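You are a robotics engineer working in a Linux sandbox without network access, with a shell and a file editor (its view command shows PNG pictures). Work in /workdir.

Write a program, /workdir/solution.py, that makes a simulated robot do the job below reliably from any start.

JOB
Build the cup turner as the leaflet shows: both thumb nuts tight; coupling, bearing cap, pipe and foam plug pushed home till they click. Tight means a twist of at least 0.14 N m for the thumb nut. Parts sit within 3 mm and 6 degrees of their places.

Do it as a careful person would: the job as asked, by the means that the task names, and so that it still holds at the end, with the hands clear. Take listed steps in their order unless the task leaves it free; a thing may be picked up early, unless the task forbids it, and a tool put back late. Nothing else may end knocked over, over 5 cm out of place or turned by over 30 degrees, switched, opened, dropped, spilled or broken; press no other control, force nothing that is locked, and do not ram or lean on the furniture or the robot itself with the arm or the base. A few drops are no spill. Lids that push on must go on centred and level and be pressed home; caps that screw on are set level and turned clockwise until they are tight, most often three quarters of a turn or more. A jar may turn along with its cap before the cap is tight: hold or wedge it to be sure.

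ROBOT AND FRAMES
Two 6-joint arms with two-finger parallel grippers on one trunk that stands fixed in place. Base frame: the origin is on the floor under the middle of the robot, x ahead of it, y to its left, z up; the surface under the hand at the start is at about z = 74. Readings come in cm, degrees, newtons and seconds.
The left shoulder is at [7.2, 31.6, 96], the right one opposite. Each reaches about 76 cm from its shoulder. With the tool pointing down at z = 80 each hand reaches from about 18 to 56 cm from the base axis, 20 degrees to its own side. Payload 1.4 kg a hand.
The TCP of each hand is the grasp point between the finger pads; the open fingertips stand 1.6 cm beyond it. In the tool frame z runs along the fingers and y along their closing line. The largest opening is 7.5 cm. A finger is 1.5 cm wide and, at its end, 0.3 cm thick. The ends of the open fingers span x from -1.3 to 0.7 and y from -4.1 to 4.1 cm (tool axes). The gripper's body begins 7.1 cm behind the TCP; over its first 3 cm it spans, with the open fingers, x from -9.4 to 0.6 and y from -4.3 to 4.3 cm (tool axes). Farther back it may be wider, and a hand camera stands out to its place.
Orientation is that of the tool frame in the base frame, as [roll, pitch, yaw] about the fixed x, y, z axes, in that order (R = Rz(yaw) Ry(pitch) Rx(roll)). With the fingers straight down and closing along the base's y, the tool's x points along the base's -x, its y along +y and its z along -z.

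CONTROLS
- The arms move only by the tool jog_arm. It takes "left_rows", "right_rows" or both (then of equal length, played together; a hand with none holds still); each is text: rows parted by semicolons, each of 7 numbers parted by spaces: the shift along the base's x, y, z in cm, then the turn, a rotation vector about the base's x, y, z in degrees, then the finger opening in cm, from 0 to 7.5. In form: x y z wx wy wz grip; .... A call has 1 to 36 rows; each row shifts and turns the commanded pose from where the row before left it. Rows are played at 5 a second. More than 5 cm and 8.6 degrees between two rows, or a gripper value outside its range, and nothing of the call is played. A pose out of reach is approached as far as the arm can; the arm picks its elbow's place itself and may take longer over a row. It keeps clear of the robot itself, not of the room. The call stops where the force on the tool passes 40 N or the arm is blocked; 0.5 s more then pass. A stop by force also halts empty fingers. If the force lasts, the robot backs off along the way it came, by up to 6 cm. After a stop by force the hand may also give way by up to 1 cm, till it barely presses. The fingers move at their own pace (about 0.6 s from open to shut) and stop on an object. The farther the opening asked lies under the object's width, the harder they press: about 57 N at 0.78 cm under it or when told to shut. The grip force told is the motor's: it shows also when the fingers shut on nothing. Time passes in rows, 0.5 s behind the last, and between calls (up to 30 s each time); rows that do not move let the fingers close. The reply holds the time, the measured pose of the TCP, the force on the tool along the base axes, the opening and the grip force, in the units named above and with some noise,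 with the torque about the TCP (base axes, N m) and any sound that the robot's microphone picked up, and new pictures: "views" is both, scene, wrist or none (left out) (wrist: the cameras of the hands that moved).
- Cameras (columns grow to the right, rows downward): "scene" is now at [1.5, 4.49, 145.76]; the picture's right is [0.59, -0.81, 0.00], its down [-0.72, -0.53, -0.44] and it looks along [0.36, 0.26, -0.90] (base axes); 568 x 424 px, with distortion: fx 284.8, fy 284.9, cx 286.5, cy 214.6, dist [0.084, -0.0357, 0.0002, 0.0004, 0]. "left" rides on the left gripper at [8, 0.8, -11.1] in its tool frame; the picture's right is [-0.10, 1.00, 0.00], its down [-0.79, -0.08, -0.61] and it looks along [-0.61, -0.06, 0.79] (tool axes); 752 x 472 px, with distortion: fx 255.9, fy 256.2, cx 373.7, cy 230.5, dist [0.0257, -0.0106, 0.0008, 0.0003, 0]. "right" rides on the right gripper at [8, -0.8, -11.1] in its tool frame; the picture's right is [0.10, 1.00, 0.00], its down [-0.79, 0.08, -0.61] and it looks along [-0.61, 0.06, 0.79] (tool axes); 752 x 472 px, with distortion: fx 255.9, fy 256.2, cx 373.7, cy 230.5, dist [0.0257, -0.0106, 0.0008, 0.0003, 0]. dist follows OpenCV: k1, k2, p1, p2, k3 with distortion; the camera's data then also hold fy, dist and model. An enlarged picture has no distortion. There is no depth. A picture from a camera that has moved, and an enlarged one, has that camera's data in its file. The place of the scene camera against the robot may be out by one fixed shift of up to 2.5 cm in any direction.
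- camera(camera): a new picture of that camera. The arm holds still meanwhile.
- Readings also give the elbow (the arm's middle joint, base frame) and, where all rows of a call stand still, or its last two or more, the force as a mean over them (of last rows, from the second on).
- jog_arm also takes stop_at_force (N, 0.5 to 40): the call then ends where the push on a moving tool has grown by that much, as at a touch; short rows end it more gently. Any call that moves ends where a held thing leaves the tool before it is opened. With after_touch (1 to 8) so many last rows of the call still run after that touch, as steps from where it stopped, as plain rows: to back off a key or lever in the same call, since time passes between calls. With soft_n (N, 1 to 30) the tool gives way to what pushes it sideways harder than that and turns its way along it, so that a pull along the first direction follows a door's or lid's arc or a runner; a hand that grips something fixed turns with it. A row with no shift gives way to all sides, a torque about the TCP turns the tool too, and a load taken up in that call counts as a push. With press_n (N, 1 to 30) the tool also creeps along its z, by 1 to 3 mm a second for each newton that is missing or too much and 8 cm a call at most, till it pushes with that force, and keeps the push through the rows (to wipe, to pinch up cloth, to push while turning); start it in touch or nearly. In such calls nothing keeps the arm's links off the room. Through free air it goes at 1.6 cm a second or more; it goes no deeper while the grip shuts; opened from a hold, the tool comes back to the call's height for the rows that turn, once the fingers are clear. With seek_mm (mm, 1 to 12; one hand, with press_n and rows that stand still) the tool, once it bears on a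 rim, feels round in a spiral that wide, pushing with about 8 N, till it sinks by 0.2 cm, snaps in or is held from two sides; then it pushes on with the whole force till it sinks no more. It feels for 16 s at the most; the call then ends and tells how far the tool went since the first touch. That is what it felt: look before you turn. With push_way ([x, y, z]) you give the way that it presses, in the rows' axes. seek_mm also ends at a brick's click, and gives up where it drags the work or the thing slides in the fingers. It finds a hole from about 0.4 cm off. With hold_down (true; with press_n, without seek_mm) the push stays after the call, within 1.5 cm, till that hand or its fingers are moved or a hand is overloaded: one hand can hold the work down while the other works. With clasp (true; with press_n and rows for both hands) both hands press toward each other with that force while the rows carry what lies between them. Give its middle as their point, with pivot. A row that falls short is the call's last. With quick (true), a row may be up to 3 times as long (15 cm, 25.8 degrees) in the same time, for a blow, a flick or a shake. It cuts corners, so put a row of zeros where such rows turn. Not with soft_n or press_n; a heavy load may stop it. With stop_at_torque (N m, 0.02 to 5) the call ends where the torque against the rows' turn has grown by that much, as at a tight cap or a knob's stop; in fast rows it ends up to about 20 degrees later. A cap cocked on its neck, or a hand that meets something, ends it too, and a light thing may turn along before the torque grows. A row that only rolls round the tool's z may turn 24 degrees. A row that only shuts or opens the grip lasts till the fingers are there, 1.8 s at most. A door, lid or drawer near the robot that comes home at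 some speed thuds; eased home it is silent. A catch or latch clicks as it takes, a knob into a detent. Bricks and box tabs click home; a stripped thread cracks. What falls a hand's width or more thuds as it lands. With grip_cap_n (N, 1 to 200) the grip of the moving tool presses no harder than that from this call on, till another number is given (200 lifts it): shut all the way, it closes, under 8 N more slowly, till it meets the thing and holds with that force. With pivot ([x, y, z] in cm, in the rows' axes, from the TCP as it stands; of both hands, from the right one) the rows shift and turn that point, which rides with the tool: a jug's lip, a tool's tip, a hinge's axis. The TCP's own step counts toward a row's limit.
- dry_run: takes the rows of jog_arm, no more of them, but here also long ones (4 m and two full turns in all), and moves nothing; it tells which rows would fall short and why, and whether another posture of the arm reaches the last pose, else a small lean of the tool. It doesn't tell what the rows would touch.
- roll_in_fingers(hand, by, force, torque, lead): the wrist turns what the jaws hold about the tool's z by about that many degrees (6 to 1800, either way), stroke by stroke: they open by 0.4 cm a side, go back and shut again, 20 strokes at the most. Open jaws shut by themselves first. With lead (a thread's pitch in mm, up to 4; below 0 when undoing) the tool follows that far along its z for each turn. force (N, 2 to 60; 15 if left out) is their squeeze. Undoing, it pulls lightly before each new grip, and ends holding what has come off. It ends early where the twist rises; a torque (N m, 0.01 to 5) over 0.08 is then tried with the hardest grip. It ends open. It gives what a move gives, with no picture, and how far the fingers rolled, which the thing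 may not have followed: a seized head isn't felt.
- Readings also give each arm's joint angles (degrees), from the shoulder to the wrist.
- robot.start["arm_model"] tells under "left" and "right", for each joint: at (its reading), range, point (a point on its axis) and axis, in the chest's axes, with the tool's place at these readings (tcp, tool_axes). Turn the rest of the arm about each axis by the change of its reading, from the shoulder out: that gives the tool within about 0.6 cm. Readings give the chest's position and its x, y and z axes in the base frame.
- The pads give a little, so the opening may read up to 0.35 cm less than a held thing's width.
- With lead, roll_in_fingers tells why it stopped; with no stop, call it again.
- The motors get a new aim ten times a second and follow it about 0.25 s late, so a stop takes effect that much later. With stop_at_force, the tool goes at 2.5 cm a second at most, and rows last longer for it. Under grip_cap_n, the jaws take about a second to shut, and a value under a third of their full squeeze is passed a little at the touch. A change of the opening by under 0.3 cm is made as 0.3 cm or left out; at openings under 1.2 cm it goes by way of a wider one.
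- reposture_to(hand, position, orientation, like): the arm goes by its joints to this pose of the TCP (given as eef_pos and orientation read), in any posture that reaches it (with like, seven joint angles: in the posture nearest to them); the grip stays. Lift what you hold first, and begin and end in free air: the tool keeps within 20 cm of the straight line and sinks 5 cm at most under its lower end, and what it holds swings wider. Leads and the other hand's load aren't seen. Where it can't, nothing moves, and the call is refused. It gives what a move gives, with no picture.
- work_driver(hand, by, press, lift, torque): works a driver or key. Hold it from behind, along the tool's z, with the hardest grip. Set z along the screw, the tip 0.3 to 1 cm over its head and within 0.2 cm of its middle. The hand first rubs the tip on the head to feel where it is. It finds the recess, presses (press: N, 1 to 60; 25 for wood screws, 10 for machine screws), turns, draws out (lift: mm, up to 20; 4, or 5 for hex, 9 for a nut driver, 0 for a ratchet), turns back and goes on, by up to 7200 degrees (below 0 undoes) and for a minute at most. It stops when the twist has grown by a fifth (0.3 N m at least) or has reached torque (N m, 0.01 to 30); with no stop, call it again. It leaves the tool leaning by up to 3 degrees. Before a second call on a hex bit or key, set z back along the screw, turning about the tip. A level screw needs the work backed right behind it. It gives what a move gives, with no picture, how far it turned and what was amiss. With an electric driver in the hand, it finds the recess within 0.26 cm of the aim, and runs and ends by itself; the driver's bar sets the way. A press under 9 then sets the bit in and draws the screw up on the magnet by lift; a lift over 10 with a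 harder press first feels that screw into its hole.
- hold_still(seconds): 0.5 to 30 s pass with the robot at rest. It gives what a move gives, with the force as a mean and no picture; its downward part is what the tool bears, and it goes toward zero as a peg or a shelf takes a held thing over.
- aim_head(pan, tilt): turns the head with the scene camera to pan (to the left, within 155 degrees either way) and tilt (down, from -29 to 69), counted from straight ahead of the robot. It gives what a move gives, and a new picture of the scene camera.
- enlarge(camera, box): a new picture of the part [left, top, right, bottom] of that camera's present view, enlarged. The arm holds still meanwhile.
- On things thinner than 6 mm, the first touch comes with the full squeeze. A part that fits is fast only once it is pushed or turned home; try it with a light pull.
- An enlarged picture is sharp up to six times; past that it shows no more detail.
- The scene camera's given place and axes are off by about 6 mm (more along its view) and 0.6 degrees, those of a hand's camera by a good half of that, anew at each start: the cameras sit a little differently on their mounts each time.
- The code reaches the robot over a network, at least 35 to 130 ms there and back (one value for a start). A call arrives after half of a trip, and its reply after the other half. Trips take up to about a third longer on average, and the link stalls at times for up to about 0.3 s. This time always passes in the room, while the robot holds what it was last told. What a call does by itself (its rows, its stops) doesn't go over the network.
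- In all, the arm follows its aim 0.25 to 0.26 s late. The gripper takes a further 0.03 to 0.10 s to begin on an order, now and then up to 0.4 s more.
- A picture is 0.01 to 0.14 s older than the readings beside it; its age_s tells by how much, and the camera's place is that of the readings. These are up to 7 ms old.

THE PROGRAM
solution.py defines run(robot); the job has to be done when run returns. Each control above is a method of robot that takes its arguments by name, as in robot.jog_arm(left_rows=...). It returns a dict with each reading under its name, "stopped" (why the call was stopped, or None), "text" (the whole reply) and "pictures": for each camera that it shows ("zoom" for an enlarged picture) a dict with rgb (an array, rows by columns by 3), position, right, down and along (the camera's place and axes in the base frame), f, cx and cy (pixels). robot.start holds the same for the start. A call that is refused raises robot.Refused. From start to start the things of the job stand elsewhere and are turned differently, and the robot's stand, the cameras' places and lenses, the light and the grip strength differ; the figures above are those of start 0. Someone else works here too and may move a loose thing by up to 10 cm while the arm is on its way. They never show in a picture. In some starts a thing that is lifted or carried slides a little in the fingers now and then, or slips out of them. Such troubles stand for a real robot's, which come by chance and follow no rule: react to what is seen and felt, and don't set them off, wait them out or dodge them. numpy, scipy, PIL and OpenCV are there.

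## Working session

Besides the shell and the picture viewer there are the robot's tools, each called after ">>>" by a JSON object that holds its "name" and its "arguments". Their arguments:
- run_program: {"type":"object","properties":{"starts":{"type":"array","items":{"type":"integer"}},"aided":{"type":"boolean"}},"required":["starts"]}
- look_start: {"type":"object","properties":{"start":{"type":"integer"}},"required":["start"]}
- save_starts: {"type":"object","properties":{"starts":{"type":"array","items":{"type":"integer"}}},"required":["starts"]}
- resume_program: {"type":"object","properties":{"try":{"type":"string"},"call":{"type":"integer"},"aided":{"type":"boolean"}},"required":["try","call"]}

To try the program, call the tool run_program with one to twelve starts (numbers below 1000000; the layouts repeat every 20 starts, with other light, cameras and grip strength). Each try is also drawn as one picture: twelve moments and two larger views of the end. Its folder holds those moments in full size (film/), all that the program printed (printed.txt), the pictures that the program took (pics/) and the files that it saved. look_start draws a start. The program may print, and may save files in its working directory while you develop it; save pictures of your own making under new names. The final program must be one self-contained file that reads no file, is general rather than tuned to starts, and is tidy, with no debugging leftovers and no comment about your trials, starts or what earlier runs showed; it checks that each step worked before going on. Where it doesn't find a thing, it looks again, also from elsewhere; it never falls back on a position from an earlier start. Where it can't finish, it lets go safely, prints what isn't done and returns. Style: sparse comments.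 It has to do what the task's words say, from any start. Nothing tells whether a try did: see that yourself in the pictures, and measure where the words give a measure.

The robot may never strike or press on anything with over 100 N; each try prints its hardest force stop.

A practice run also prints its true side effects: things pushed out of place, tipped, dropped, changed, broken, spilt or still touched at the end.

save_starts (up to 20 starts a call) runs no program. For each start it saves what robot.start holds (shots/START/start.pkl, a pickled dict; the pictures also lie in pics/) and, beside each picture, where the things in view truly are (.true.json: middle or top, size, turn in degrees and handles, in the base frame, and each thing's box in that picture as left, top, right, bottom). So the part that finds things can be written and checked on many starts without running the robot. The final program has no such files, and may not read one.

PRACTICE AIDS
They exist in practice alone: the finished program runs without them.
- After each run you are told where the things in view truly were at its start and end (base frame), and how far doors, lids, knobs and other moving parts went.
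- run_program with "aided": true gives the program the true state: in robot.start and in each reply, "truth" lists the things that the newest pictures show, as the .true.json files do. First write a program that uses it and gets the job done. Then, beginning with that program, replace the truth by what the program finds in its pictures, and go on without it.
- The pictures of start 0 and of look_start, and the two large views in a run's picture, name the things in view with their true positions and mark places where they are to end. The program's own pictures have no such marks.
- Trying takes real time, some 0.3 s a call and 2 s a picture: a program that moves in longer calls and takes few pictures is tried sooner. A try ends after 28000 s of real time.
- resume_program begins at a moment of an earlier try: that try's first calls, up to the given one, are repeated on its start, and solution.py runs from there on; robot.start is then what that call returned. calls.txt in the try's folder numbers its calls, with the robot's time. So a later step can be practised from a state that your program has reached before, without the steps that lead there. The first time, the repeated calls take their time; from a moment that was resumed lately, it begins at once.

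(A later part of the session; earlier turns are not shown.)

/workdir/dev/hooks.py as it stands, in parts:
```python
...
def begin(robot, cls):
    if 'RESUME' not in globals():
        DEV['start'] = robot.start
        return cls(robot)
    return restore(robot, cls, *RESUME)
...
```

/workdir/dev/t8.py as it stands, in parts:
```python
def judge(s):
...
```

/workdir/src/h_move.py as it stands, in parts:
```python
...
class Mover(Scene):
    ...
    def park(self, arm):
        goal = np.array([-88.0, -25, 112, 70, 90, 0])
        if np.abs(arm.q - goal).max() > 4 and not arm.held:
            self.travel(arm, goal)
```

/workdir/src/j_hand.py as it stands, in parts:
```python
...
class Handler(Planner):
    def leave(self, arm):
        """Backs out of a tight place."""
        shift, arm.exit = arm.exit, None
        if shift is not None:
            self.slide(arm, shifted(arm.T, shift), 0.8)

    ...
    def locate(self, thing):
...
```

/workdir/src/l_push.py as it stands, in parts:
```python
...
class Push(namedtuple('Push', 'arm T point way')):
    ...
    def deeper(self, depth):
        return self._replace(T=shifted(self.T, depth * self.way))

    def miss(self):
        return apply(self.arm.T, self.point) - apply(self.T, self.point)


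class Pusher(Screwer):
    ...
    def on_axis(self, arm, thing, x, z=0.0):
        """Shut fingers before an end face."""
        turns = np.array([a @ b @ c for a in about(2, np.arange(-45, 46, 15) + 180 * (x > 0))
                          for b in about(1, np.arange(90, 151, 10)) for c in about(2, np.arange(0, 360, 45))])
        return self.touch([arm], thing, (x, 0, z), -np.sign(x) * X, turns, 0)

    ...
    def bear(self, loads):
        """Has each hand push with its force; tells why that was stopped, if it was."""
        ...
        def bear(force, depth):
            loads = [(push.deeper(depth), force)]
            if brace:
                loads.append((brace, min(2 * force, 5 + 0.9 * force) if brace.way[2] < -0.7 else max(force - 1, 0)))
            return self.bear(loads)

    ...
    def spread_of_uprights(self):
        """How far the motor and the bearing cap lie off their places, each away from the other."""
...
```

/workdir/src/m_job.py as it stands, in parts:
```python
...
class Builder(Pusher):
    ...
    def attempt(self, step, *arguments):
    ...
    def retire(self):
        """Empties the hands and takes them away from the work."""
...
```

```bash
cd /workdir && cat src/h_move.py
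```

```text
# ---------------------------------------------------------------- moving

def tremor(moving, still):
    """A fading tremor that frees the joints of their friction."""
    sizes = np.r_[np.full(moving - 1, 1.8), np.linspace(2, 0.8, still), 0]
    return np.outer(sizes * (-1) ** np.arange(len(sizes)), FRICTION * (1, 1, -1, 1, -1, 1))


class Mover(Scene):
    def other(self, arm):
        return self.right if arm is self.left else self.left

    def jog(self, plans, midway=None, **options):
        """Plays the joint aims of one or both arms, with a new opening from midway on; tells why it stopped, if so."""
        rows = {arm: [] for arm in plans}
        for k, aims in enumerate(zip(*plans.values())):
            count = max(arm.strides(arm.aim, aim, 3 if 'quick' in options else 1) for arm, aim in zip(plans, aims))
            for arm, aim in zip(plans, aims):
                if midway is not None and k == len(plans[arm]) // 2:
                    arm.order = midway
                    rows[arm] += arm.rows(arm.aim, arm.aim, 1)
                rows[arm] += arm.rows(arm.aim, aim, count)
                arm.aim = aim
        for k in range(0, max(map(len, rows.values())), 36):
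            texts = {arm.side + '_rows': ';'.join(rows[arm][k:k + 36]) for arm in plans}
            stopped = self.call('jog_arm', views='none', **texts, **options)['stopped']
            if stopped:
                for arm in plans:
                    arm.aim = arm.q
                return stopped

    def follow(self, arm, path, midway=None):
        """Moves through free air."""
        if np.isnan(path).any():
            raise Trouble('a pose is out of reach')
        if self.jog({arm: arm.aims(path)}, midway):
            raise Trouble(f'the {arm.side} arm was stopped')
        arm.aim = arm.q + np.clip(arm.aim - arm.q, -1.3 * FRICTION, 1.3 * FRICTION)
        if norm(gap(arm.forward(arm.q), arm.forward(path[-1]))[:3]) > 4:
            raise Trouble(f'the {arm.side} arm fell short')

    def slide(self, arm, T, pace=1.0):
        self.follow(arm, arm.line(T, pace))

    def shake(self, arm, path, rows=9, **options):
        if np.isnan(path).any():
            raise Trouble('a pose is out of reach')
        if self.jog({arm: np.concatenate([path, [path[-1]] * rows]) + tremor(len(path), rows)}, **options):
            raise Trouble(f'the {arm.side} arm was stopped')

    def settle(self, arm, T, within=0.1, tip=None):
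        """Brings the tool, or its point tip, within that distance of its place in free air."""
        for gain in (0.75, 0.5, 0.4, 0.3):
            miss = gap(arm.T, T)
            lever = 0 * Z if tip is None else tip - arm.T[:3, 3]
            if norm(miss[:3] + np.cross(miss[3:], lever) * RAD) < within and norm(miss[3:]) < 7 * within:
                return
            if norm(miss[:3]) > 0.5 and arm.force @ unit(miss[:3]) < -11 or norm(miss[:3]) > 1 and gain < 0.5:
                raise Trouble(f'the {arm.side} hand meets something')
            self.shake(arm, arm.readings_for(T[None]))
            arm.aim = arm.aim + gain * (arm.q - arm.aim)

    def fingers(self, arm, opening, **options):
        arm.order = float(np.clip(opening, 0, WIDEST))
        self.jog({arm: [arm.aim]}, **options)

    def clutter(self, without=()):
        """The things on the table, and the space around the work that has not been looked at."""
        (low, high), every = self.span(), (-150, 150)
        blocks = [block(every, (high, 150), (0, 150)), block((10, 150), (-150, low), (70, 82)),
                  block((72 if self.things['leaflet'].known else 50, 150), every, (70, 101))]
        for kit, frame in [(board.kit[0], board.T @ board.kit[1]) for board in self.boards() if board.kit]:
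            blocks += carried([b for name in kit for b in RAILS.get(name, [])], frame)
        things = [thing for thing in self.known() if thing not in without]
        return blocks + [b for thing in things for b in carried(thing.shape.blocks, thing.T)]

    def room(self, arm, without=(), extra=()):
        """What an arm has to keep clear of."""
        blocks = self.clutter((arm.held, *without)) + carried([block((-30, 60), (-150, 150), (-10, 0))], self.table.T)
        if not all(self.things[name].known for name in HOLDERS):
            blocks.append(block((10, 150), (-150, 150), (70, 88)))
        if self.other(arm) not in without:
            blocks += self.other(arm).blocks()
        return Solids(blocks + list(extra))

    def clearance(self, arm, room, q, hand):
        true = arm.true(q)
        return min(room.clearance(moved(arm.forward(true), hand)), room.clearance(arm.link_balls(true)),
                   TRUNK.clearance(moved(arm.forward(q), hand)) + 0.7)

    def load(self, arm, opening):
        hand = arm.hand_balls(opening)
        return np.concatenate([hand, moved(arm.held.local, arm.held.shape.balls)]) if arm.held else hand

    def route(self, arm, goal, opening):
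        """Joint readings that lead to the goal with room to spare, also for the fingers to take that opening midway."""
        room, random = self.room(arm), self.belief.random
        hands = [self.load(arm, width) for width in np.linspace(arm.opening, opening, 4)]
        ends = [(arm.forward(q)[:3, 3], self.clearance(arm, room, q, hands[k])) for k, q in ((0, arm.q), (-1, goal))]

        def steps(points, pace):
            legs = []
                n = max(norm((b - a)[:3]) / 4.2, norm((b - a)[3:]) / 7.5) / pace
                legs.append(np.linspace(a, b, int(n) + 2)[1:])
            return np.concatenate(legs)

        def free(points, spare, flare):
            path = steps(points, 0.5)
            for k in random.permutation(len(path)):
                at, past = arm.forward(path[k])[:3, 3], k - len(path) / 2
                need = min([spare] + [c - 0.25 + flare * norm(at - p) for p, c in ends])
                hand = hands[0] if past < -5 or arm.held else hands[-1] if past > 2 else np.concatenate(hands)
                if self.clearance(arm, room, path[k], hand) < need:
                    return False
            return True

        routes = [[arm.q, goal]]
        for k in range(260):
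            lifts = np.array([[0, -1, -0.3, 0.6, 0, 0]]) * random.uniform(2, 14 + k / 8, (2, 1))
            vias = np.array([arm.q, goal]) + lifts + random.normal(size=(2, 6)) * k / 14
            vias = np.clip(vias, np.maximum(LOW + 2, (-180, -90, 26, -90, 0, -180)), HIGH - 2)
            routes.append([arm.q, *[vias, vias[:1], vias[1:], [vias.mean(0)]][k % 4], goal])
        routes.sort(key=lambda points: len(steps(points, 0.5)))
        for count, spare, flare in ((100, 2.6, 0.3), (None, 2.2, 0.15), (None, 1.0, 0.15)):
            for points in routes[:count]:
                if free(points, spare, flare):
                    say('   route', arm.side, spare, [r is points for r in routes].index(True), [c for _, c in ends])
                    return steps(points, 0.75 if arm.held else 1.0)
        raise Trouble(f'the {arm.side} arm finds no way')

    def travel(self, arm, T, opening=None):
        goal = arm.readings_for(T) if T.shape == (4, 4) else T
        if np.isnan(goal).any():
            raise Trouble('a pose is out of reach')
        path = self.route(arm, goal, arm.opening if opening is None else opening)
        self.follow(arm, np.concatenate([path, [goal]]), opening)

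    def park(self, arm):
        goal = np.array([-88.0, -25, 112, 70, 90, 0])
        if np.abs(arm.q - goal).max() > 4 and not arm.held:
            self.travel(arm, goal)
```

```bash
cd /workdir && export OMP_NUM_THREADS=1 OPENBLAS_NUM_THREADS=1 && cat dev/mock.py && (time V=1 timeout 500 python dev/mock.py 4 coupling 2>&1 | grep -v '^ *pic' | grep -E 'route|Trouble|Error|Stopped|done|^[a-z0-9]' | cut -c1-150 | tail -70)
```

```text
# offline smoke test of the whole logic with ideal arms and eyes: python dev/mock.py layout first_step [score]
exec(open('/workdir/dev/ts.py').read())
M = dict(width={}, caps=0, score=float(sys.argv[3]) if len(sys.argv) > 3 else 0.6)
_give = Arm.give
def jog(self, plans, midway=None, **o):
    for arm, aims in plans.items():
        assert np.isfinite(np.array(aims, float)).all(); arm.order = arm.order if midway is None else midway
        arm.rows(arm.aim, aims[-1], 1); arm.aim = aims[-1]; arm.q = aims[-1] - M.pop('lead' + arm.side, 0); arm.correct(arm.errors, 0)
        arm.opening = max(arm.order, M['width'].get(arm, 0)); arm.force = 0 * Z; arm.moment = np.array([0, 0, 0.3])
Mover.jog = jog
_feed = Handler.feed
Handler.feed = lambda self, arm, T, force: _feed(self, arm, T, 0 * force)
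_bear = Pusher.bear
def bear(self, loads):
    if loads[0][1] > 10 and not (self.done[-1] == 'bush' and M['caps'] == 0): self.sounds += 'snap'
    return _bear(self, [(p._replace(T=p.arm.T), 0) for p, f in loads])
Pusher.bear = bear
_cap = Pusher.press_cap
def press_cap(self, cap):
    if not M['caps']: cap.local[2, 3] -= 0.13
    _cap(self, cap); M['caps'] += 1
Pusher.press_cap = press_cap
_take = Handler.take
def take(self, arm, thing, grip):
    M['width'][arm] = grip.width - 0.1; return _take(self, arm, thing, grip)
Handler.take = take
_touch = Pusher.touch
def touch(self, arms, *a):
    for arm in arms: M['width'][arm] = 0
    return _touch(self, arms, *a)
Pusher.touch = touch
_screw = Screwer.screw
def screw(self, arm, nut):
    M['width'] = {a: 2.1 for a in self.arms}; _screw(self, arm, nut)
Screwer.screw = screw
_sq = Pusher.squeeze_home
def sq(self, c): _sq(self, c); self.sounds += 'snap'
Pusher.squeeze_home = sq
Scene.picture = lambda self, camera, *a: self.lenses[camera]
Scene.aim_head = lambda self, p: self.lenses['scene']
Scene.match = lambda self, pic: {t: (M['score'] if isinstance(t.parent, Arm) else 0.6, 50) for t in self.known()}
Scene.register = _register
Scene.call = lambda self, name, **k: {}
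Finder.confirm = lambda self, t: t.known
def checkpoint(s, label): say('STEP', label)
_say = say
def say(*a):
    if not a[0].startswith((' ', 'press', 'stroke', 'tighten', 'back', 'try', 'hold')) or 'V' in os.environ: _say(*a)
n, first = int(sys.argv[1]), sys.argv[2]
s = upto(n, first); s.done = list(itertools.takewhile(first.__ne__, SEATS))
for a in s.arms: a.aim = a.q
s.build(); s.retire()
[0 0s]    route left 2.60 0 (1.99 3.00)
[0 0s]    route left 2.20 81 (3.00 0.63)
[0 0s]    route right 2.60 1 (1.99 1.39)
[0 0s]    route right 2.60 0 (3.00 1.99)
[0 0s]    route left 2.60 12 (2.52 2.07)
[0 0s]    route left 2.60 16 (2.38 2.77)
[0 0s]    route left 2.60 14 (3.00 1.42)
[0 0s]    route left 2.60 34 (2.97 3.00)
[0 0s]    route left 2.60 45 (3.00 3.00)
[0 0s]    route right 2.60 62 (1.95 2.48)
[0 0s]    route left 2.60 38 (3.00 1.99)
[0 0s]    route right 2.60 0 (3.00 3.00)
[0 0s]    route left 2.60 34 (1.93 3.00)
[0 0s]    route right 2.60 82 (2.46 1.99)
[0 0s]    route left 2.60 15 (3.00 2.00)
[0 0s]    route right 2.60 7 (1.85 3.00)
[0 0s]    route right 2.60 9 (3.00 1.99)
[0 0s]    route left 2.60 0 (3.00 2.46)
[0 0s]    route left 2.60 1 (3.00 3.00)
[0 0s]    route left 2.60 1 (3.00 3.00)
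[0 0s]    route left 2.60 31 (2.50 3.00)
[0 0s]    route right 2.60 66 (1.95 2.90)
[0 0s]    route left 2.20 64 (3.00 1.99)
[0 0s]    route right 2.60 2 (3.00 3.00)
[0 0s]    route right 2.60 0 (3.00 1.99)
[0 0s]    route left 2.60 40 (1.95 3.00)
[0 0s]    route left 2.60 18 (3.00 2.00)
[0 0s]    route right 2.60 10 (1.94 3.00)
[0 0s]    route right 2.60 4 (3.00 1.99)
[0 0s]    route left 2.60 1 (3.00 2.46)
[0 0s]    route left 2.60 23 (3.00 1.99)
[0 0s]    route right 2.60 31 (1.95 2.77)
[0 0s]    route right 2.60 1 (3.00 2.01)
[0 0s]    route left 2.60 20 (1.83 0.71)
[0 0s]    route right 2.60 8 (2.90 1.99)
[0 0s]    route left 2.20 91 (0.44 3.00)
[0 0s]    route left 2.60 0 (3.00 1.25)
[0 0s]    route left 2.60 52 (3.00 1.99)
[0 0s]    route right 2.60 68 (1.93 2.41)
[0 0s]    route left 2.60 35 (1.85 0.71)
[0 0s]    route right 2.60 77 (3.00 1.99)
[0 0s]    route left 2.60 37 (0.44 2.52)
[0 0s]    route left 2.60 75 (2.49 1.99)
real	0m43.411s
user	0m43.027s
sys	0m0.244s
```

```bash
cd /workdir && export OMP_NUM_THREADS=1 OPENBLAS_NUM_THREADS=1 && (for n in 1 11; do (V=1 timeout 550 python dev/mock.py $n "motor upright" > /tmp/mock$n.txt 2>&1 &) ; done; sleep 200; for n in 1 11; do echo == $n; grep route /tmp/mock$n.txt | awk '{print $5}' | sort | uniq -c; grep -v route /tmp/mock$n.txt | grep -E 'Trouble|Error|Stopped|done|STEP|trouble' | cut -c1-150 | tail -20; done)
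```

```text
== 1
      4 2.20
     53 2.60
[0 0s] STEP motor upright
[0 0s] STEP pipe upright
[0 0s] STEP drip tray
[0 0s] STEP motor
[0 0s] STEP clamp bar
[0 0s] STEP first nut
[0 0s] STEP second nut
[0 0s] STEP coupling
[0 0s] STEP bush
[0 0s] STEP bearing cap
[0 0s] STEP pipe
[0 0s] STEP foam plug
[0 0s] STEP built
== 11
      4 2.20
     54 2.60
[0 0s] STEP motor upright
[0 0s] STEP pipe upright
[0 0s] STEP drip tray
[0 0s] STEP motor
[0 0s] STEP clamp bar
[0 0s] STEP first nut
[0 0s] STEP second nut
[0 0s] STEP coupling
[0 0s] STEP bush
[0 0s] STEP bearing cap
[0 0s] STEP pipe
[0 0s] STEP foam plug
[0 0s] STEP built
```

```bash
cd /workdir && cat src/l_push.py src/m_job.py
```

```text
# ---------------------------------------------------------------- push fits

class Push(namedtuple('Push', 'arm T point way')):
    """A hand at the pose T that pushes along way, at a point given in the tool's frame."""

    def deeper(self, depth):
        return self._replace(T=shifted(self.T, depth * self.way))

    def miss(self):
        return apply(self.arm.T, self.point) - apply(self.T, self.point)


class Pusher(Screwer):
    def stance(self, arm, room, node, point, way, turns, opening):
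        """The cost and pose of fingertips that push that way at a point; all is in the node's frame."""
        tips = np.clip(5 * way @ turns[:, :3, :3], -1, 1) * (0.4, 0.25 * (not opening), 0) + TIP * Z
        local = shifted(turns, point - np.einsum('kij,kj->ki', turns[:, :3, :3], tips))
        poses, ahead = node.T @ local, node.T[:3, :3] @ way
        q = arm.readings_for(poses)
        lead = arm.give(q, apply(node.T, point), 25 * ahead)
        ease = np.minimum(arm.ease(poses), arm.ease(poses @ BACK_OFF))
        ease = np.minimum(ease, np.nan_to_num(np.minimum(q + lead - LOW, HIGH - q - lead).min(1)))
        cost = np.where(ease > 3, np.abs(np.nan_to_num(lead)).max(1) / 2 + 25 / np.maximum(ease, 1), np.inf)
        hand = arm.hand_balls(opening)
        for k in np.argsort(cost)[:np.isfinite(cost).sum()]:
            if TRUNK.clearance(moved(arm.forward(q[k] + lead[k]), hand)) > 0 and all(
                    self.clearance(arm, room, arm.readings_for(T), hand[hand[:, 2] < top]) > 0.5
                    for T, top in ((poses[k], -1), (shifted(poses[k], -2.5 * ahead), 2), (poses[k] @ BACK_OFF, 2))):
                return cost[k], local[k]
        return np.inf, None

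    def touch(self, arms, node, point, way, turns, opening):
        """Sets the fingertips of one of the arms before a point of node, ready to push."""
        stances = {arm: self.stance(arm, self.room(arm, arms), node, point, way, turns, opening) for arm in arms}
        arm = min(arms, key=lambda a: stances[a][0])
        (cost, local), ahead = stances[arm], node.T[:3, :3] @ way
        if cost == np.inf:
            raise Trouble(f'no hand can push on the {node.name}')
        say('touch', arm.side, cost, (node.T @ local)[:3, 2], (node.T @ local)[:3, 0])
        if len(arms) > 1:
            self.park(self.other(arm))
        self.travel(arm, shifted(node.T @ local, -2.5 * ahead), max(opening, 1))
        self.register(self.picture(arm.side))
        arm.order, arm.exit = opening, -3 * ahead
        self.shake(arm, arm.line(shifted(node.T @ local, -0.6 * ahead), 0.6), 5)
        return Push(arm, node.T @ local, apply(inv(local), point), ahead)

    def hold_base(self, arm):
        turns = np.array([a @ b for a in about(1, np.arange(130, 231, 5)) for b in HALF_TURN])
        with contextlib.suppress(Trouble):
            return self.touch([arm], self.things['base'], (11, 0, 2.1), -Z, turns, WIDEST)
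        return self.touch([arm], self.things['base'], (13.8, 0, 2.1), -Z, turns, WIDEST)

    def on_axis(self, arm, thing, x, z=0.0):
        """Shut fingers before an end face."""
        turns = np.array([a @ b @ c for a in about(2, np.arange(-45, 46, 15) + 180 * (x > 0))
                          for b in about(1, np.arange(90, 151, 10)) for c in about(2, np.arange(0, 360, 45))])
        return self.touch([arm], thing, (x, 0, z), -np.sign(x) * X, turns, 0)

    def on_top(self, cap, aside):
        """Shut fingers whose ends lie flat across the middle of the cap, so that it cannot roll."""
        turns = np.array([a @ turn(180 * Y) @ b for a in about(0, np.arange(-28, 29, 4)) for b in HALF_TURN])
        return self.touch(self.arms, cap, (aside, 0, 0.7), -Z, turns, 0)

    def bear(self, loads):
        """Has each hand push with its force; tells why that was stopped, if it was."""
        aims = {}
        for push, force in loads:
            q = push.arm.readings_for(push.T)
            q = push.arm.q if np.isnan(q).any() else q
            aims[push.arm] = q + push.arm.give(q, apply(push.T, push.point), force * push.way)
        rows = int(max(norm(gap(arm.forward(arm.aim), arm.forward(aim))[:3]) for arm, aim in aims.items()) / 1.25) + 1
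        shares = np.minimum(np.arange(1, rows + 5) / rows, 1)[:, None]
        return self.jog({arm: arm.aim + shares * (aim - arm.aim) + tremor(rows, 4) for arm, aim in aims.items()})

    def press(self, push, thing, most, brace=None):
        """Pushes ever harder, while the other hand keeps pace, till the part clicks or that force is reached."""
        way, seat = push.way, SEATS[thing.name]

        def bear(force, depth):
            loads = [(push.deeper(depth), force)]
            if brace:
                loads.append((brace, min(2 * force, 5 + 0.9 * force) if brace.way[2] < -0.7 else max(force - 1, 0)))
            return self.bear(loads)

        force, gone = 0, 0
        stopped = bear(0, 0.15)
        # A push that the joints' friction hides ends as "blocked", but only after it has been given in full.
        while not self.clicked() and force < most and (not stopped or 'blocked' in stopped):
            miss = push.miss()
            say('press', force, miss @ way, miss - (miss @ way) * way, push.arm.force, brace and (brace.arm.force, gap(brace.T, brace.arm.T)))
            force, gone = force + 2 * (miss @ way - gone < 0.3), miss @ way
            if gone > seat.proud + seat.within + 0.8 + 0.05 * force or norm(miss - gone * way) > 1.5:
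                break
            stopped = bear(force, gone + 0.12)
        for share in (0.6, 0.25, 0):
            stopped = stopped or bear(share * force, gone - 0.04 * (1 - share) * force)
        say('pressed', force, gone, stopped, self.clicked())

    def brace(self, arm):
        """Sets the other hand so that the work stays put under this arm's push along the pipe."""
        if arm is self.right:
            return self.on_axis(self.left, self.things['motor'], -1.7)
        return self.hold_base(self.right)

    def press_held(self, arm, thing, opening):
        """Pushes the pipe home, or the coupling so far onto the shaft that it stays there."""
        seat, half_way = SEATS[thing.name], thing.name == 'coupling'
        if half_way and self.short(thing) < -0.3 and not self.clicked():  # only its wide bore goes on so far
            thing.local = thing.local @ thing.shape.flips[0]
            raise Trouble('the coupling is the wrong way round')
        if not self.clicked():
            brace, tilt = self.brace(arm), turn(-LEAN * half_way * self.seat(thing)[0][:3, 1])
            tip = apply(thing.T, seat.tip)
            T = pose(tip) @ tilt @ pose(-tip) @ arm.T
            push = Push(arm, T, thing.local[:3, 3], tilt[:3, :3] @ self.seat(thing)[1])
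            self.press(push, thing, seat.force + self.whim, brace)
        self.leave(self.other(arm))
        if half_way and not self.clicked():
            self.belief.loosen(self.things['motor upright'], self.things['motor upright'].play())
            self.refit(thing, self.picture(arm.side, apply(thing.T, seat.tip) + 5 * CUBE, 0))
            say('stays', self.short(thing), self.lean('motor'), gap(self.seat(thing)[0], thing.T)[:3])
        if not self.clicked() and not (half_way and self.short(thing) < 0.95):
            raise Trouble(f'the {thing.name} does not go on')
        self.release(arm, thing, opening, 0.55 * (not self.clicked()))

    def squeeze_home(self, coupling):
        """Squeezes the motor and the coupling between the fingers of one hand."""
        upright, width = self.things['motor upright'], 6.35 + max(self.short(coupling), 0.3)
        holds = grips((width / 2 - 1.2, 0, 7.5), X, min(width, 7), (0,))
        rooms = {arm: self.room(arm, (coupling, self.things['motor'], self.other(arm))) for arm in self.arms}
        options = [(Station(arm, holds, upright.T[None], 2 * Z, rooms[arm], (0.3,), spare=-1).cheapest()[2], arm)
                   for arm in self.arms]
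        grip, arm = min(options, key=lambda option: option[0].cost)
        if grip.T is None:
            raise Trouble('no hand can span the motor and the coupling')

        def at(height, back):
            return upright.T @ pose((2.55 - back - grip.T[0, 3], 0, 0)) @ grip.T @ pose(-height * Z)

        self.park(self.other(arm))
        self.travel(arm, at(7, 0.6), WIDEST)
        self.expect(coupling, self.picture(arm.side))
        arm.exit = -7 * arm.T[:3, 2]
        self.slide(arm, at(4.8, 0.6))
        self.close_look(arm.side, apply(upright.T, (2, 0, 7.5)), 4)
        self.settle(arm, at(3.5, 0.5), 0.15)
        self.settle(arm, at(3.4, 0), 0.1)
        self.feed(arm, at(0, 0), 0 * Z)
        say('spanned', arm.side, grip.cost, width, gap(at(0, 0), arm.T), arm.force)
        if norm(gap(at(0, 0), arm.T)[:3]) < 0.8:
            self.slide(arm, at(0, 0.55), 0.3)
            for force in (24, 36, 200):
                if not self.clicked():
                    self.fingers(arm, 0, grip_cap_n=force)
                    self.jog({arm: [arm.aim] * 3})
                    say('squeezed', force, arm.opening, arm.force, self.sounds)
        self.fingers(arm, WIDEST, grip_cap_n=200)

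    def press_cap(self, cap):
        """The cap looks alike on both sides but snaps on one only; on the other it lies flush and is turned over."""
        for aside in (0, 0.15, -0.15):
            push = self.on_top(cap, aside)
            self.press(push, cap, SEATS[cap.name].force)
            self.leave(push.arm)
            if self.clicked():
                return
            camera, _ = self.look_at(cap, 22, 70, cap.T[:3, 0])
            self.expect(cap, self.picture(camera))
            self.expect(cap, self.picture(camera, cap.corners()))
            say('cap stands', self.short(cap))
            if self.short(cap) < SEATS[cap.name].proud / 2:
                break
        cap.local, cap.twins = cap.local @ turn(180 * Y), HALF_TURN

    def spread_of_uprights(self):
        """How far the motor and the bearing cap lie off their places, each away from the other."""
        uprights = [self.things[name] for name in ('motor upright', 'pipe upright')]
        base = self.things['base']
        camera, _ = self.look_at(uprights[0], 24, 50, base.T[:3, 1], point=apply(base.T, (-7, 0, 13)))
        for thing in (base, *uprights):
            self.belief.loosen(thing, thing.play() / (1 + 2 * (thing is base)))
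        self.expect(base, self.picture(camera))
        for upright in uprights:
            self.refit(upright, self.picture(camera, upright.corners(), 4), 0.7)
        say('lean', self.lean('motor'), self.lean('bearing cap'), [gap(pose(SEATS[u.name].at), u.local) for u in uprights])
        return np.array([-self.lean('motor'), self.lean('bearing cap')])

    def straighten(self):
        """Presses the uprights straight, as the pushes along the pipe leave them leaning apart in their slots."""
        self.locate(self.things['base'])
        beyond = np.array([-0.04, 0])
        for repeat in range(5):
            off = self.spread_of_uprights()
            if np.abs(off).max() < (0.14 if repeat < 4 else 0.25):
                return
            beyond = np.clip(beyond + 0.7 * off * (repeat > 0), -0.1, 0.3)
            if off[0] < -0.14:
                self.park(self.left)
                pushes = [self.on_axis(self.right, self.things['clamp bar'], 0.9).deeper(-off[0])]
            else:
                self.park(self.right)
                pushes = [self.on_axis(self.left, self.things['motor'], -1.7).deeper(off[0] + beyond[0]),
                          self.on_axis(self.right, self.things['bearing cap'], 0.6, 0.4).deeper(off[1] + beyond[1])]
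            forces = np.zeros(len(pushes))
            for _ in range(14):
                stopped = self.bear(list(zip(pushes, forces)))
                lagging = np.array([push.miss() @ push.way for push in pushes]) < 0.04 * forces - 0.04
                say('straighten', forces, [push.miss() @ push.way for push in pushes], self.left.force, self.right.force)
                if stopped or not lagging.any():
                    break
                forces = np.minimum(forces + 0.5 * lagging, forces.min() + 3.5)
            self.bear([(push.deeper(-0.6), 0) for push in pushes])
            for arm in self.arms:
                self.leave(arm)
        raise Trouble('the uprights still lean')

    def press_loose(self, thing):
        """Pushes a part home that stands before its seat by itself."""
        if thing.name == 'coupling':
            self.squeeze_home(thing)
        elif thing.name == 'bearing cap':
            self.press_cap(thing)
        else:
            self.park(self.left)
            push = self.on_axis(self.right, thing, 2.8)
            self.press(push, thing, SEATS[thing.name].force + self.whim, self.brace(self.right))
        for arm in self.arms[::-1]:
            self.leave(arm)
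        if not self.clicked():
            raise Trouble(f'the {thing.name} does not click')


# ---------------------------------------------------------------- the job

# The base is lifted by the rib between its middle slot and its recess.
RIB = [Grip(pose((1.52, 0, 1.74 + 0.3 * abs(np.sin(lean * RAD))), rot(lean * X) @ rot(90 * Z) @ rot(180 * Y)) @ flip
            @ pose(-TIP * Z), 2.76, abs(lean) / 6, 3.7) for lean in (0, -12, 12, -24, 24) for flip in HALF_TURN]
FOOT = balls([(x, y, 1) for x in np.linspace(-15, 15, 21) for y in np.linspace(-6, 6, 9)], 0)
WEIGHT = 4  # of the base, in N
MISHAPS = Trouble, ValueError, LookupError, cv2.error  # the others come from a fit or plan with nothing to go on


def awkward(T):
    """How badly poses of the base suit the arms: it is best across the robot, with the motor's end on the left."""
    yaw = wrap(np.arctan2(T[..., 1, 0], T[..., 0, 0]) / RAD + 90)
    x, y = T[..., 0, 3], T[..., 1, 3]
    stretch = np.maximum(np.hypot(x - 6, y + 19) - 55.5, 0)
    return np.abs(yaw) / 8 + ((x - 36) / 6) ** 2 + ((y - 16) / 14) ** 2 + stretch ** 2


def flights(start, end, clutter):
    """Ways to carry the base over the clutter from one level pose to another, the lowest first."""
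    step = gap(start, end)
    for height, yaw in itertools.product((1.5, 3, 5, 8), (step[5], step[5] - 360 * np.sign(step[5]))):
        shares = np.linspace(0, 1, int(abs(yaw) / 4.5 + norm(step[:3])) + 2)
        level = [nudged(start, np.r_[k * step[:3] + height * Z, 0, 0, k * yaw]) for k in shares]
        if all(clutter.clearance(moved(shifted(T, -1.5 * Z), FOOT)) > 0.7 for T in level):
            rises = np.arange(0.3, height, 0.3)
            yield np.array([shifted(start, h * Z) for h in rises] + level + [shifted(end, h * Z) for h in rises[::-1]])


class Builder(Pusher):
    def __init__(self, robot):
        super().__init__(robot)
        self.base, self.done = self.things['base'], []

    def strays(self):
        return [part for part in self.known() if part.name in SEATS and part.name not in HOLDERS]

    def flight(self, arm, grip, T):
        """The poses by which an arm with that grip can carry the base to T, if it can."""
        room, hand = self.room(arm, (self.base, self.other(arm))), arm.hand_balls(grip.opening)
        for poses in flights(self.flat(self.base.T), T, Solids(self.clutter((self.base,)))):
            q = arm.readings_for(poses @ grip.T)
            if (arm.ease(poses @ grip.T).min() > 5 - 2 * bool(arm.held) and np.abs(np.diff(q, axis=0)).max() < 20
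                    and all(self.clearance(arm, room, p, hand) > 0.8 - 0.3 * bool(arm.held) for p in q[::3])):
                return poses

    def flat(self, T):
        return pose((*T[:2, 3], self.table.T[2, 3]), rot(heading(T[:3, 0]) * Z))

    def base_move(self):
        """A better place for the base, with the arm and grip that can bring it there."""
        (low, high), now, clutter = self.span(), self.flat(self.base.T), Solids(self.clutter((self.base,)))
        limit = awkward(now) - 1 if clutter.clearance(moved(now, FOOT)) > 0.1 else np.inf
        if limit < 1.5:
            return None
        front, yaws = self.front(), about(2, np.r_[-120:-60:5, -60:240:15])
        spots = [(x, y, now[2, 3]) for x in np.arange(front + 7, 50, 1.5) for y in np.arange(low + 38, high - 38, 0.7)]
        places = shifted(np.repeat(yaws[:, None], len(spots), 1), spots).reshape(-1, 4, 4)
        places = [T for T in places[awkward(places) < limit] if moved(T, FOOT)[:, 0].min() > front - 2]
        places = np.array([now] + places)
        gaps = np.array([clutter.clearance(moved(T, FOOT), 2.5) for T in places])
        costs = awkward(places) + np.where(gaps > 1, 2.5 - gaps, np.inf)
        for part in self.strays():
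            costs += 3 * np.exp(-(norm((places @ pose((-11.5, 0, 0)) - part.T)[:, :3, 3], axis=1) / 10) ** 2)
        options = []
        for arm, grip in itertools.product(self.arms, RIB):
            ease = np.minimum(arm.ease(places @ grip.T), arm.ease(places @ grip.T @ BACK_OFF))
            extra = grip.cost + self.whim * self.belief.random.random()
            options += [(cost + extra, arm, grip, T) for cost, T, e in list(zip(costs, places, ease))[1:]
                        if cost < np.inf and min(e, ease[0]) > 5]
        options.sort(key=lambda option: option[0])
        return next((option[1:] for option in options if self.flight(*option[1:]) is not None), None)

    def drop_base(self, arm):
        """Lowers the base onto the table and lets go of it."""
        with contextlib.suppress(Trouble):
            self.feed(arm, shifted(self.flat(self.base.T), -0.1 * Z) @ inv(self.base.local), 0 * Z)
        self.let_go(arm, RIB[0].opening)
        self.deposit(self.base, self.table, self.flat(self.base.T), (0.5, 0.5, 0.03, 0.2, 0.2, 3), arm)
        self.leave(arm)

    def place_base(self):
        """Turns and shifts the base, if need be, till both hands can work on it."""
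        base = self.base
        for _ in range(5):
            self.locate(base)
            move = self.base_move()
            say('base', base.T[:2, 3], heading(base.T[:3, 0]), awkward(base.T), move and (move[0].side, move[1].cost, move[2][:2, 3], heading(move[2][:3, 0])))
            if not move:
                return
            arm, grip, T = move
            self.park(self.other(arm))
            self.take(arm, base, grip)
            poses = self.flight(arm, grip, T)
            if poses is not None:
                tools, borne = poses @ inv(base.local), np.clip(2 * (poses[:, 2, 3:] - T[2, 3]), 0, 1)
                q = arm.readings_for(tools)
                self.follow(arm, q + borne * arm.give(q, tools[:, :3, 3], WEIGHT * Z))
            self.drop_base(arm)
            self.expect(base, self.picture(arm.side))

    def fit(self, thing):
        """Does one step of the leaflet, going on from wherever the part is."""
        seat, arm, nut = SEATS[thing.name], None, 'nut' in thing.name
        loose = seat.force and thing.name != 'pipe'
        self.locate(self.base)
        if not self.clicked():
            self.locate(thing)
        stays = thing.fitted and (nut or loose and self.whim % 3 < 2 and thing.T[2, 2] > 0)
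        if not (self.clicked() or stays):
            arm, twin, opening = self.fetch(thing, [self.right] if thing.name == 'pipe' else self.arms)
            self.insert(arm, thing, twin)
            if nut:
                arm = self.start_nut(arm, thing, opening)
            elif thing.name in ('coupling', 'pipe'):
                self.press_held(arm, thing, opening)
            else:
                self.release(arm, thing, opening, seat.proud * (not self.clicked()))
        if nut:
            self.screw(arm, thing)
        elif seat.force and not self.clicked():
            self.press_loose(thing)
        if loose or not thing.known:
            self.put(thing, self.things[seat.host], self.seat(thing)[0], spread(0.1, 1.5))
        thing.fitted = True

    def recover(self):
        """Frees the hands after a mishap."""
        self.call('hold_still', seconds=1)
        for arm in self.arms:
            thing = arm.held
            if thing and (arm.opening < arm.hold - 0.6 or self.clicked()):
                self.put(thing, self.table, thing.T, spread(0, 0))
                arm.held, thing.known, thing.item = None, False, Item(thing.shape.mesh, thing)
                arm.exit = None if arm.exit is None else -4.5 * arm.T[:3, 2]
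            if not arm.held and arm.order < arm.opening - 0.3:
                self.fingers(arm, arm.opening + 1, grip_cap_n=200)
        for arm in sorted(self.arms, key=lambda a: a.held is not None):
            with contextlib.suppress(Trouble):
                self.drop_base(arm) if arm.held is self.base else self.leave(arm)
        if self.base.known:
            with contextlib.suppress(*MISHAPS):
                self.expect(self.base, self.picture('scene', self.base.corners(), 3), 0.05)

    def attempt(self, step, *arguments):
        for self.whim in range(6):
            try:
                return step(*arguments)
            except MISHAPS as trouble:
                say('TROUBLE', trouble if isinstance(trouble, Trouble) else 'CRASH ' + traceback.format_exc())
                reason = trouble
                self.recover()
        raise reason

    def prepare(self):
        self.attempt(self.survey)
        checkpoint(self, 'surveyed')
        self.attempt(self.place_base)
        for part in self.strays():
            if norm((part.T - self.base.T)[:2, 3]) < 26:
                try:
                    self.attempt(self.make_way, part)
                except MISHAPS:
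                    self.retire()

    def build(self):
        for name in list(SEATS)[len(self.done):]:
            checkpoint(self, name)
            self.sounds = ''
            self.attempt(self.fit, self.things[name])
            self.done.append(name)
        checkpoint(self, 'built')
        self.attempt(self.straighten)

    def lay_down(self, arm):
        """Puts a held part on a free spot, or else lowers it where it is."""
        thing = arm.held
        station = self.shelf(thing, [])(arm, thing, self.picks(arm, thing))
        _, place, grip = station.cheapest()
        with contextlib.suppress(Trouble):
            if place is not None:
                self.put_down(arm, thing, station.places[place], grip.opening)
        if arm.held:
            room, rows, depth = self.room(arm), moved(arm.T, self.load(arm, arm.opening)), 0
            while depth < 30 and room.clearance(moved(pose(-depth * Z), rows)) > 0.4:
                depth += 0.3
            with contextlib.suppress(Trouble):
                self.slide(arm, shifted(arm.T, -depth * Z))
            self.let_go(arm, arm.width + 1)
            thing.known = False

    def retire(self):
        """Empties the hands and takes them away from the work."""
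        for arm in self.arms:
            with contextlib.suppress(*MISHAPS):
                if arm.held:
                    self.lay_down(arm)
                self.leave(arm)
        for arm in self.arms:
            with contextlib.suppress(Trouble):
                self.park(arm)


def run(robot):
    builder = Builder(robot)
    try:
        builder.prepare()
        builder.build()
    except MISHAPS as trouble:
        left = list(SEATS)[len(builder.done):] or ['straightening the uprights']
        print(f'Stopped, as {trouble}. Not done:', ', '.join(left))
    finally:
        builder.retire()
```

```bash
cd /workdir && cat dev/build.py dev/t8.py dev/hooks.py; ls runs 2>/dev/null | tail -5; ls -d */ | head -20
```

```text
import sys,glob,re
src=''.join(open(f).read() for f in sorted(glob.glob('/workdir/src/*.py')))
if len(sys.argv)==1:
    src=re.sub(r'(?m)^ *(say|spy|checkpoint)\(.*\n','',src)
for f in sys.argv[1:]:
    if '=' in f: src+='\n'+f+'\n'
    else: src+='\n\n'+open('/workdir/dev/'+f+'.py').read()
compile(src,'solution.py','exec')
open('/workdir/solution.py','w').write(src)
print(len(src.splitlines()),'lines')
def judge(s):
    if 'truth' not in s.robot.start: return
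    s.aim_head(s.base.T[:3, 3]); tr = s.call('hold_still', seconds=0.5)['truth']
    b = [t for t in tr if t['name'] == 'turner base'][0]; B = pose((*b['centre'][:2], 74), rot(b['yaw'] * Z)); W = {'base': SAME}; out = []
    for name, seat in SEATS.items():
        W[name] = W[seat.host] @ pose(seat.at); th = s.things[name]; want = apply(W[name], th.shape.mesh.middle)
        ts = [t for t in tr if t['name'].endswith(TN.get(name, name))]
        if not ts: out.append(nm(th) + ':unseen'); continue
        d = min((apply(inv(B), t['centre']) - want for t in ts), key=norm)
        if norm(d) > 0.2: out.append(f'{nm(th)}{d.round(2)}')
    print('JUDGE', ' '.join(out) or 'all within 0.2'); say('JUDGE', out)

def main(robot):
    s = begin(robot, Builder)
    try:
        if not s.done and 'RESUME' not in globals(): s.prepare()
        elif not s.done and globals().get('PREP'):
            s.survey = lambda: None; s.prepare()
        s.build()
    except Trouble as t:
        say('GAVE UP', t); print('GAVE UP', t)
    finally:
        print(f"t={DEV['t']:.0f}", 'done:', len(s.done), 'troubles:', DEV.get('troubles'))
    s.retire()
    if len(s.done) == 12: judge(s)
# ---- development hooks
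import pickle, time, os, traceback
from PIL import Image
np.set_printoptions(precision=2, suppress=True, linewidth=170)
DEV = dict(n=0, calls=0, t=0.0, save=True, log=[], t0=time.time(), views=[], shots=0)

def fmt(v):
    if isinstance(v, (float, np.floating)): return f'{v:.2f}'
    if isinstance(v, (tuple, list)): return '(' + ' '.join(map(fmt, v)) + ')'
    return str(v)
def say(*a):
    line = f"[{DEV['calls']} {DEV['t']:.0f}s] " + ' '.join(map(fmt, a))
    if a[0] == 'TROUBLE': DEV.setdefault('troubles', []).append(f"{DEV['calls']}:{a[1]}")
    if DEV.get('offline'): return print(line)
    with open('log.txt', 'a') as f: f.write(line + '\n')

def overlay(pic, tracks):
    im = pic.rgb.copy()
    for t in tracks:
        w = t.match(1.1)[1] if hasattr(t, 'offsets') else np.ones(len(t.pixels))
        for p, n, a in zip(t.pixels, t.normal, w):
            d = np.array([-n[1], n[0]])
            cv2.line(im, tuple(((p - d) * 16).astype(int).tolist()), tuple(((p + d) * 16).astype(int).tolist()),
                     (0, 255, 0) if a > 0.35 else (255, 0, 255), 1, cv2.LINE_AA, 4)
    return im

SHORT = {'motor upright': 'MU', 'pipe upright': 'PU', 'first board': 'B1', 'second board': 'B2', 'drip tray': 'tray', 'clamp bar': 'bar', 'first nut': 'n1', 'second nut': 'n2', 'bearing cap': 'cap', 'foam plug': 'foam', 'coupling': 'coup', 'left': 'L', 'right': 'R'}
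def nm(n):
    k = getattr(n, 'name', getattr(n, 'side', 'table'))
    return SHORT.get(k, k)

_register = Scene.register
def register(self, pic, *a, **k):
    t = time.time()
    before = {n: inv(pic.node.T) @ n.T for n in self.known()}
    scores = _register(self, pic, *a, **k)
    DEV['n'] += 1
    cam = [k for k, v in self.cameras.items() if v is pic.node][0]
    txt = ' '.join(f"{nm(n)}:{s[0]:.2f}/{s[1]}" + (f"({norm((inv(pic.node.T) @ n.T - before[n])[:3, 3]):.2f})" if n in before else '') for n, s in scores.items())
    say(f"  pic{DEV['n']} {cam} x{pic.f[0] / self.lenses[cam].f[0]:.1f} {time.time() - t:.1f}s", txt)
    DEV['views'].append(dict(n=DEV['n'], shot=getattr(pic, 'shot', None), cam=cam, T=pic.node.T, things={t.name: t.T for t in self.known()}, offsets={t.name: t.item.offset for t in self.known()}, q=[a.true(a.q) for a in self.arms], opening=[a.opening for a in self.arms], scores={nm(n): v for n, v in scores.items()}))
    if DEV['save']:
        others = self.items()
        tr = [t for t in (Track(pic, i, others) for i in others if i.node in scores and i.mesh is not getattr(i.node, 'body', 0)) if t.count]
        for t in tr: t.scan(3)
        Image.fromarray(overlay(pic, tr)).save(f"v{DEV['n']:03d}.jpg", quality=88)
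    return scores
Scene.register = register

_pinit = Picture.__init__
def pinit(self, *a):
    _pinit(self, *a); self.shot = DEV['shots']
Picture.__init__ = pinit

_call = Scene.call
def call(self, name, **k):
    if len(DEV.get('troubles', [])) > globals().get('MAXT', 3) or DEV['t'] > globals().get('MAXS', 2500): raise RuntimeError('dev stop')
    r = _call(self, name, **k)
    DEV['calls'] += 1
    DEV['shots'] += name in ('camera', 'enlarge', 'aim_head')
    DEV['t'] = r.get('t', DEV['t'])
    DEV['last'] = r if 't' in r else DEV.get('last')
    DEV['log'].append((name, k, {a: b for a, b in r.items() if a not in ('pictures', 'truth')}))
    extra = [l for l in r.get('text', '').split('\n') if l and not l.startswith(('left_', 'right_', 't:', 'chest', 'head pan', 'truth', 'left joints', 'right joints'))]
    if name not in ('camera', 'enlarge', 'aim_head') and ([l for l in extra if not l.startswith('stops so far')]): say('   ', name, ' | '.join(l for l in extra if not l.startswith('stops so far'))[:400])
    return r
Scene.call = call

def from_truth(s):
    tr = {}
    for t in s.robot.start['truth']: tr.setdefault(t['name'], []).append(t)
    def put(name, T, sg=(0.2, 0.2, 0.03, 0.2, 0.2, 1.5)): s.put(s.things[name], s.table, T, np.array(sg))
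    def at(n, z=None, k=0):
        t = tr[n][k]
        return pose((*t['centre'][:2], t['centre'][2] if z is None else z), rot(t['yaw'] * Z))
    put('base', at('turner base', 74))
    M, P = at('motor parts board', 74), at('pipe parts board', 74)
    put('first board', M); put('second board', P)
    for n, B, p in (('motor upright', M, (-8, 6, 1.8)), ('pipe upright', M, (-1, 6, 1.8)), ('motor', M, (6.33, 6, 5.0)),
                    ('coupling', P, (1.5, 1.5, 3.15)), ('bush', P, (8.5, 1.5, 3.6)), ('foam plug', P, (-6.7, 1.5, 4.7)), ('pipe', P, (0, 9.5, 2.87))):
        put(n, B @ pose(p), (0.25, 0.25, 0.04, 1, 1, 1.5))
    for n, m, k in (('drip tray', 'drip tray', 0), ('clamp bar', 'clamp bar', 0), ('first nut', 'thumb nut', 0), ('second nut', 'thumb nut', 1)):
        if m in tr and len(tr[m]) > k: put(n, at(m, k=k), (0.2, 0.2, 0.05, 0.5, 0.5, 1.5))

def tool(p, yaw=0, lean=0, side=0):
    return pose(p, rot(yaw * Z) @ rot(side * X) @ rot((180 - lean) * Y))

def key(s, n):
    if n is None: return None
    if isinstance(n, Thing): return n.name
    for k, v in (('left', s.left), ('right', s.right), ('table', s.table), ('head', s.head), ('trunk', s.head.parent.parent), ('lcam', s.left.camera), ('rcam', s.right.camera)):
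        if v is n: return k
def unkey(s, k):
    return s.things.get(k) or {None: None, 'left': s.left, 'right': s.right, 'table': s.table, 'head': s.head, 'trunk': s.head.parent.parent, 'lcam': s.left.camera, 'rcam': s.right.camera}[k]
def simple(o): return {k: v for k, v in vars(o).items() if isinstance(v, (bool, int, float, str, np.ndarray, np.floating)) or v is None}
def checkpoint(s, label):
    D = dict(start=DEV['start'], P=s.belief.P, mount=s.head.parent.local, calls=DEV['calls'], n=DEV['n'], scene=simple(s),
             nodes=[(key(s, n), key(s, n.parent) if isinstance(n, Thing) else None, simple(n)) for n in s.belief.nodes],
             held=[key(s, a.held) for a in s.arms], done=getattr(s, 'done', []), kits={k: (KITS.index(t.kit[0]), t.kit[1]) for k, t in s.things.items() if t.kit}, offsets={k: t.item.offset for k, t in s.things.items()})
    if not os.path.exists('start.pkl'): pickle.dump(dict(D['start']), open('start.pkl', 'wb'))
    del D['start']
    pickle.dump(D, open(f'ck_{DEV["calls"]}.pkl', 'wb')); say('CHECKPOINT', label)
def begin(robot, cls):
    if 'RESUME' not in globals():
        DEV['start'] = robot.start
        return cls(robot)
    return restore(robot, cls, *RESUME)
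def restore(robot, cls, run, call):
    D = pickle.load(open(f'/workdir/runs/{run}/ck_{call}.pkl', 'rb')); D['start'] = pickle.load(open(f'/workdir/runs/{run}/start.pkl', 'rb'))
    class R: start = D['start']; Refused = KeyError
    s = cls(R); s.robot = robot; DEV.update(start=D['start'], calls=D['calls'], n=D['n'])
    s.belief.P, s.head.parent.local, s.belief.nodes = D['P'], D['mount'], []
    vars(s).update(D['scene'])
    for k, p, v in D['nodes']:
        n = unkey(s, k); vars(n).update(v); s.belief.nodes.append(n)
        if p: n.parent = unkey(s, p)
    for k, o in D.get('offsets', {}).items(): s.things[k].item = Item(s.things[k].shape.mesh, s.things[k], o)
    s.done = list(D.get('done', []))
    for k, (i, flip) in D.get('kits', {}).items(): s.things[k].kit = KITS[i], flip
    for a, k in zip(s.arms, D['held']):
        a.held = unkey(s, k); q = a.q
        if robot is not None: a.read(robot.start); say('resumed', a.q - q)
    if robot is None: s.robot = R
    else: robot.start.update({k: v for k, v in D['start'].items() if k.endswith('eef_pos')})
    return s

def run(robot):
    try:
        main(robot)
    except Exception:
        say(traceback.format_exc()[-1200:]); print(traceback.format_exc()[-300:])
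    finally:
        pickle.dump(DEV['log'], open('log.pkl', 'wb')); pickle.dump((DEV['views'], DEV['shots']), open('views.pkl', 'wb'))
        print('done', f"{time.time() - DEV['t0']:.0f}s real, cpu {time.process_time():.0f}")

def truth(s, *names, cam='scene'):
    if cam: s.picture(cam)
    r = s.call('hold_still', seconds=0.5)
    return [(x['name'].split()[-1], x['centre'], x.get('yaw'), x.get('tilt')) for x in r.get('truth', []) if any(n in x['name'] for n in names)]

def spy(kind, s, thing, pic, aim):
    if DEV.get('offline'): return
    DEV['spied'] = DEV.get('spied', 0) + 1
    checkpoint(s, kind)
    pickle.dump(dict(ck=DEV['calls'], thing=thing.name, aim=aim, cam=[k for k, v in s.cameras.items() if v is pic.node][0], rgb=cv2.imencode('.png', pic.rgb)[1], f=pic.f, centre=pic.centre, dist=pic.dist), open(f"spy{DEV['spied']:02d}.pkl", 'wb'))

TN = {'base': 'turner base', 'motor': 'geared motor', 'first nut': 'thumb nut', 'second nut': 'thumb nut', 'coupling': 'shaft coupling', 'bush': 'bearing bush', 'pipe': 'banded pipe', 'foam plug': 'green foam plug', 'first board': 'board', 'second board': 'board'}
def report(s, tr, th):
    if not th.known: return f'{nm(th)}:MISSING'
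    if th.name == 'leaflet': return ''
    c = apply(th.T, th.shape.mesh.middle); ts = [t for t in tr if t['name'].endswith(TN.get(th.name, th.name))]
    if not ts: return f'{nm(th)}:notruth'
    t = min(ts, key=lambda t: norm(c[:2] - t['centre'][:2])); ref = s.things['base']; tb = [x for x in tr if x['name'] == 'turner base'][0]
    d = norm(c[:2] - t['centre'][:2] - (ref.T[:2, 3] - tb['centre'][:2]) * (th is not ref)); dz = c[2] - t['centre'][2]
    bad = d > 1.2 + (th is ref) or abs(dz) > 0.8; ex = ''
    if th.name in ('base', 'drip tray', 'clamp bar', 'first board', 'second board'): bad |= abs(wrap(heading(th.T[:3, 0]) - t['yaw'], 360 if th is ref else 180)) > 5
    if th.name in ('motor', 'coupling', 'foam plug', 'pipe'): bad |= abs(wrap(heading(th.T[:3, 0]) + 90)) > 30
    if 'nut' in th.name or th.name in ('bearing cap', 'drip tray', 'clamp bar'): bad |= abs(angle(th.T[:3, 2], Z) - t['tilt']) > 10; ex = f"t{angle(th.T[:3, 2], Z):.0f}/{t['tilt']}"
    if 'upright' in th.name: bad |= angle(th.T[:3, 2], Z) > 5
    return f'{nm(th)}:BAD d{d:.1f} z{dz:.1f} y{heading(th.T[:3, 0]):.0f} {ex}' if bad else ''
062_start110
062_start111
063_start104
064_start111
065_start101
dev/
pics/
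runs/
shots/
src/
start0/
```

```bash
cd /workdir && ls runs | grep -E '^06[01]' | tr '\n' ' '; for r in runs/061_start95 runs/061_start94; do grep -n 'CHECKPOINT built' $r/log.txt; done; sed -n '/CHECKPOINT built/,$p' runs/061_start95/log.txt | grep -v '  pic' | cut -c1-200 | head -40
```

```text
060_start64 061_start64 061_start69 061_start80 061_start85 061_start86 061_start88 061_start89 061_start94 061_start95 061_start96 061_start97 061_start99 606:[787 1900s] CHECKPOINT built
549:[697 1608s] CHECKPOINT built
[787 1900s] CHECKPOINT built
[791 1914s]       refit 0.70 0.68 110 0.00
[792 1914s]       refit 0.70 0.64 117 0.00
[792 1914s] lean -0.28 0.19 ([-0.06  0.06  0.   -0.5  -1.7   0.08] [ 0.02  0.06 -0.04 -0.29  1.01 -0.1 ])
[792 1914s] touch left 5.35 [ 0.21 -0.85 -0.48] [ 0.14 -0.46  0.88]
[795 1926s] touch right 7.58 [ 0.67  0.66 -0.34] [-0.68  0.36 -0.64]
[800 1942s] straighten [0. 0.] (-0.07 -0.15) [ 3.2  1.8 -2.5] [-0.7 -1.3  0. ]
[801 1944s] straighten [0.5 0.5] (0.26 -0.00) [ 1.8  1.7 -2.4] [-1.6 -1.6  0.7]
[809 1968s]       refit 0.70 0.52 98 0.00
[810 1968s]       refit 0.70 0.59 107 0.00
[810 1968s] lean -0.01 0.09 ([ 0.14  0.03  0.07 -0.21 -1.19  0.36] [ 0.02  0.09 -0.05 -0.07  0.39 -0.18])
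[813 1982s] JUDGE ()
```

```bash
cd /workdir && cat > dev/tA.py <<'EOF'
def main(robot):
    s = begin(robot, Builder)
    s.locate(s.base)
    off = s.spread_of_uprights()
    s.park(s.right)
    push = s.on_axis(s.left, s.things['motor'], -1.7).deeper(off[0] + 0.45)
    for f in (0, 1, 2, 3, 3.5):
        s.bear([(push, f)])
        say('force', f, push.miss() @ push.way)
        if push.miss() @ push.way > 0.04 * f - 0.04: break
    s.bear([(push.deeper(-0.8), 0)])
    s.leave(s.left)
    s.park(s.left)
    judge(s)
    s.attempt(s.straighten)
    s.retire()
    judge(s)
EOF
python dev/build.py hooks t8 tA MAXT=7 MAXS=3600 "RESUME=('061_start95',787)"
```

```text
3082 lines
```

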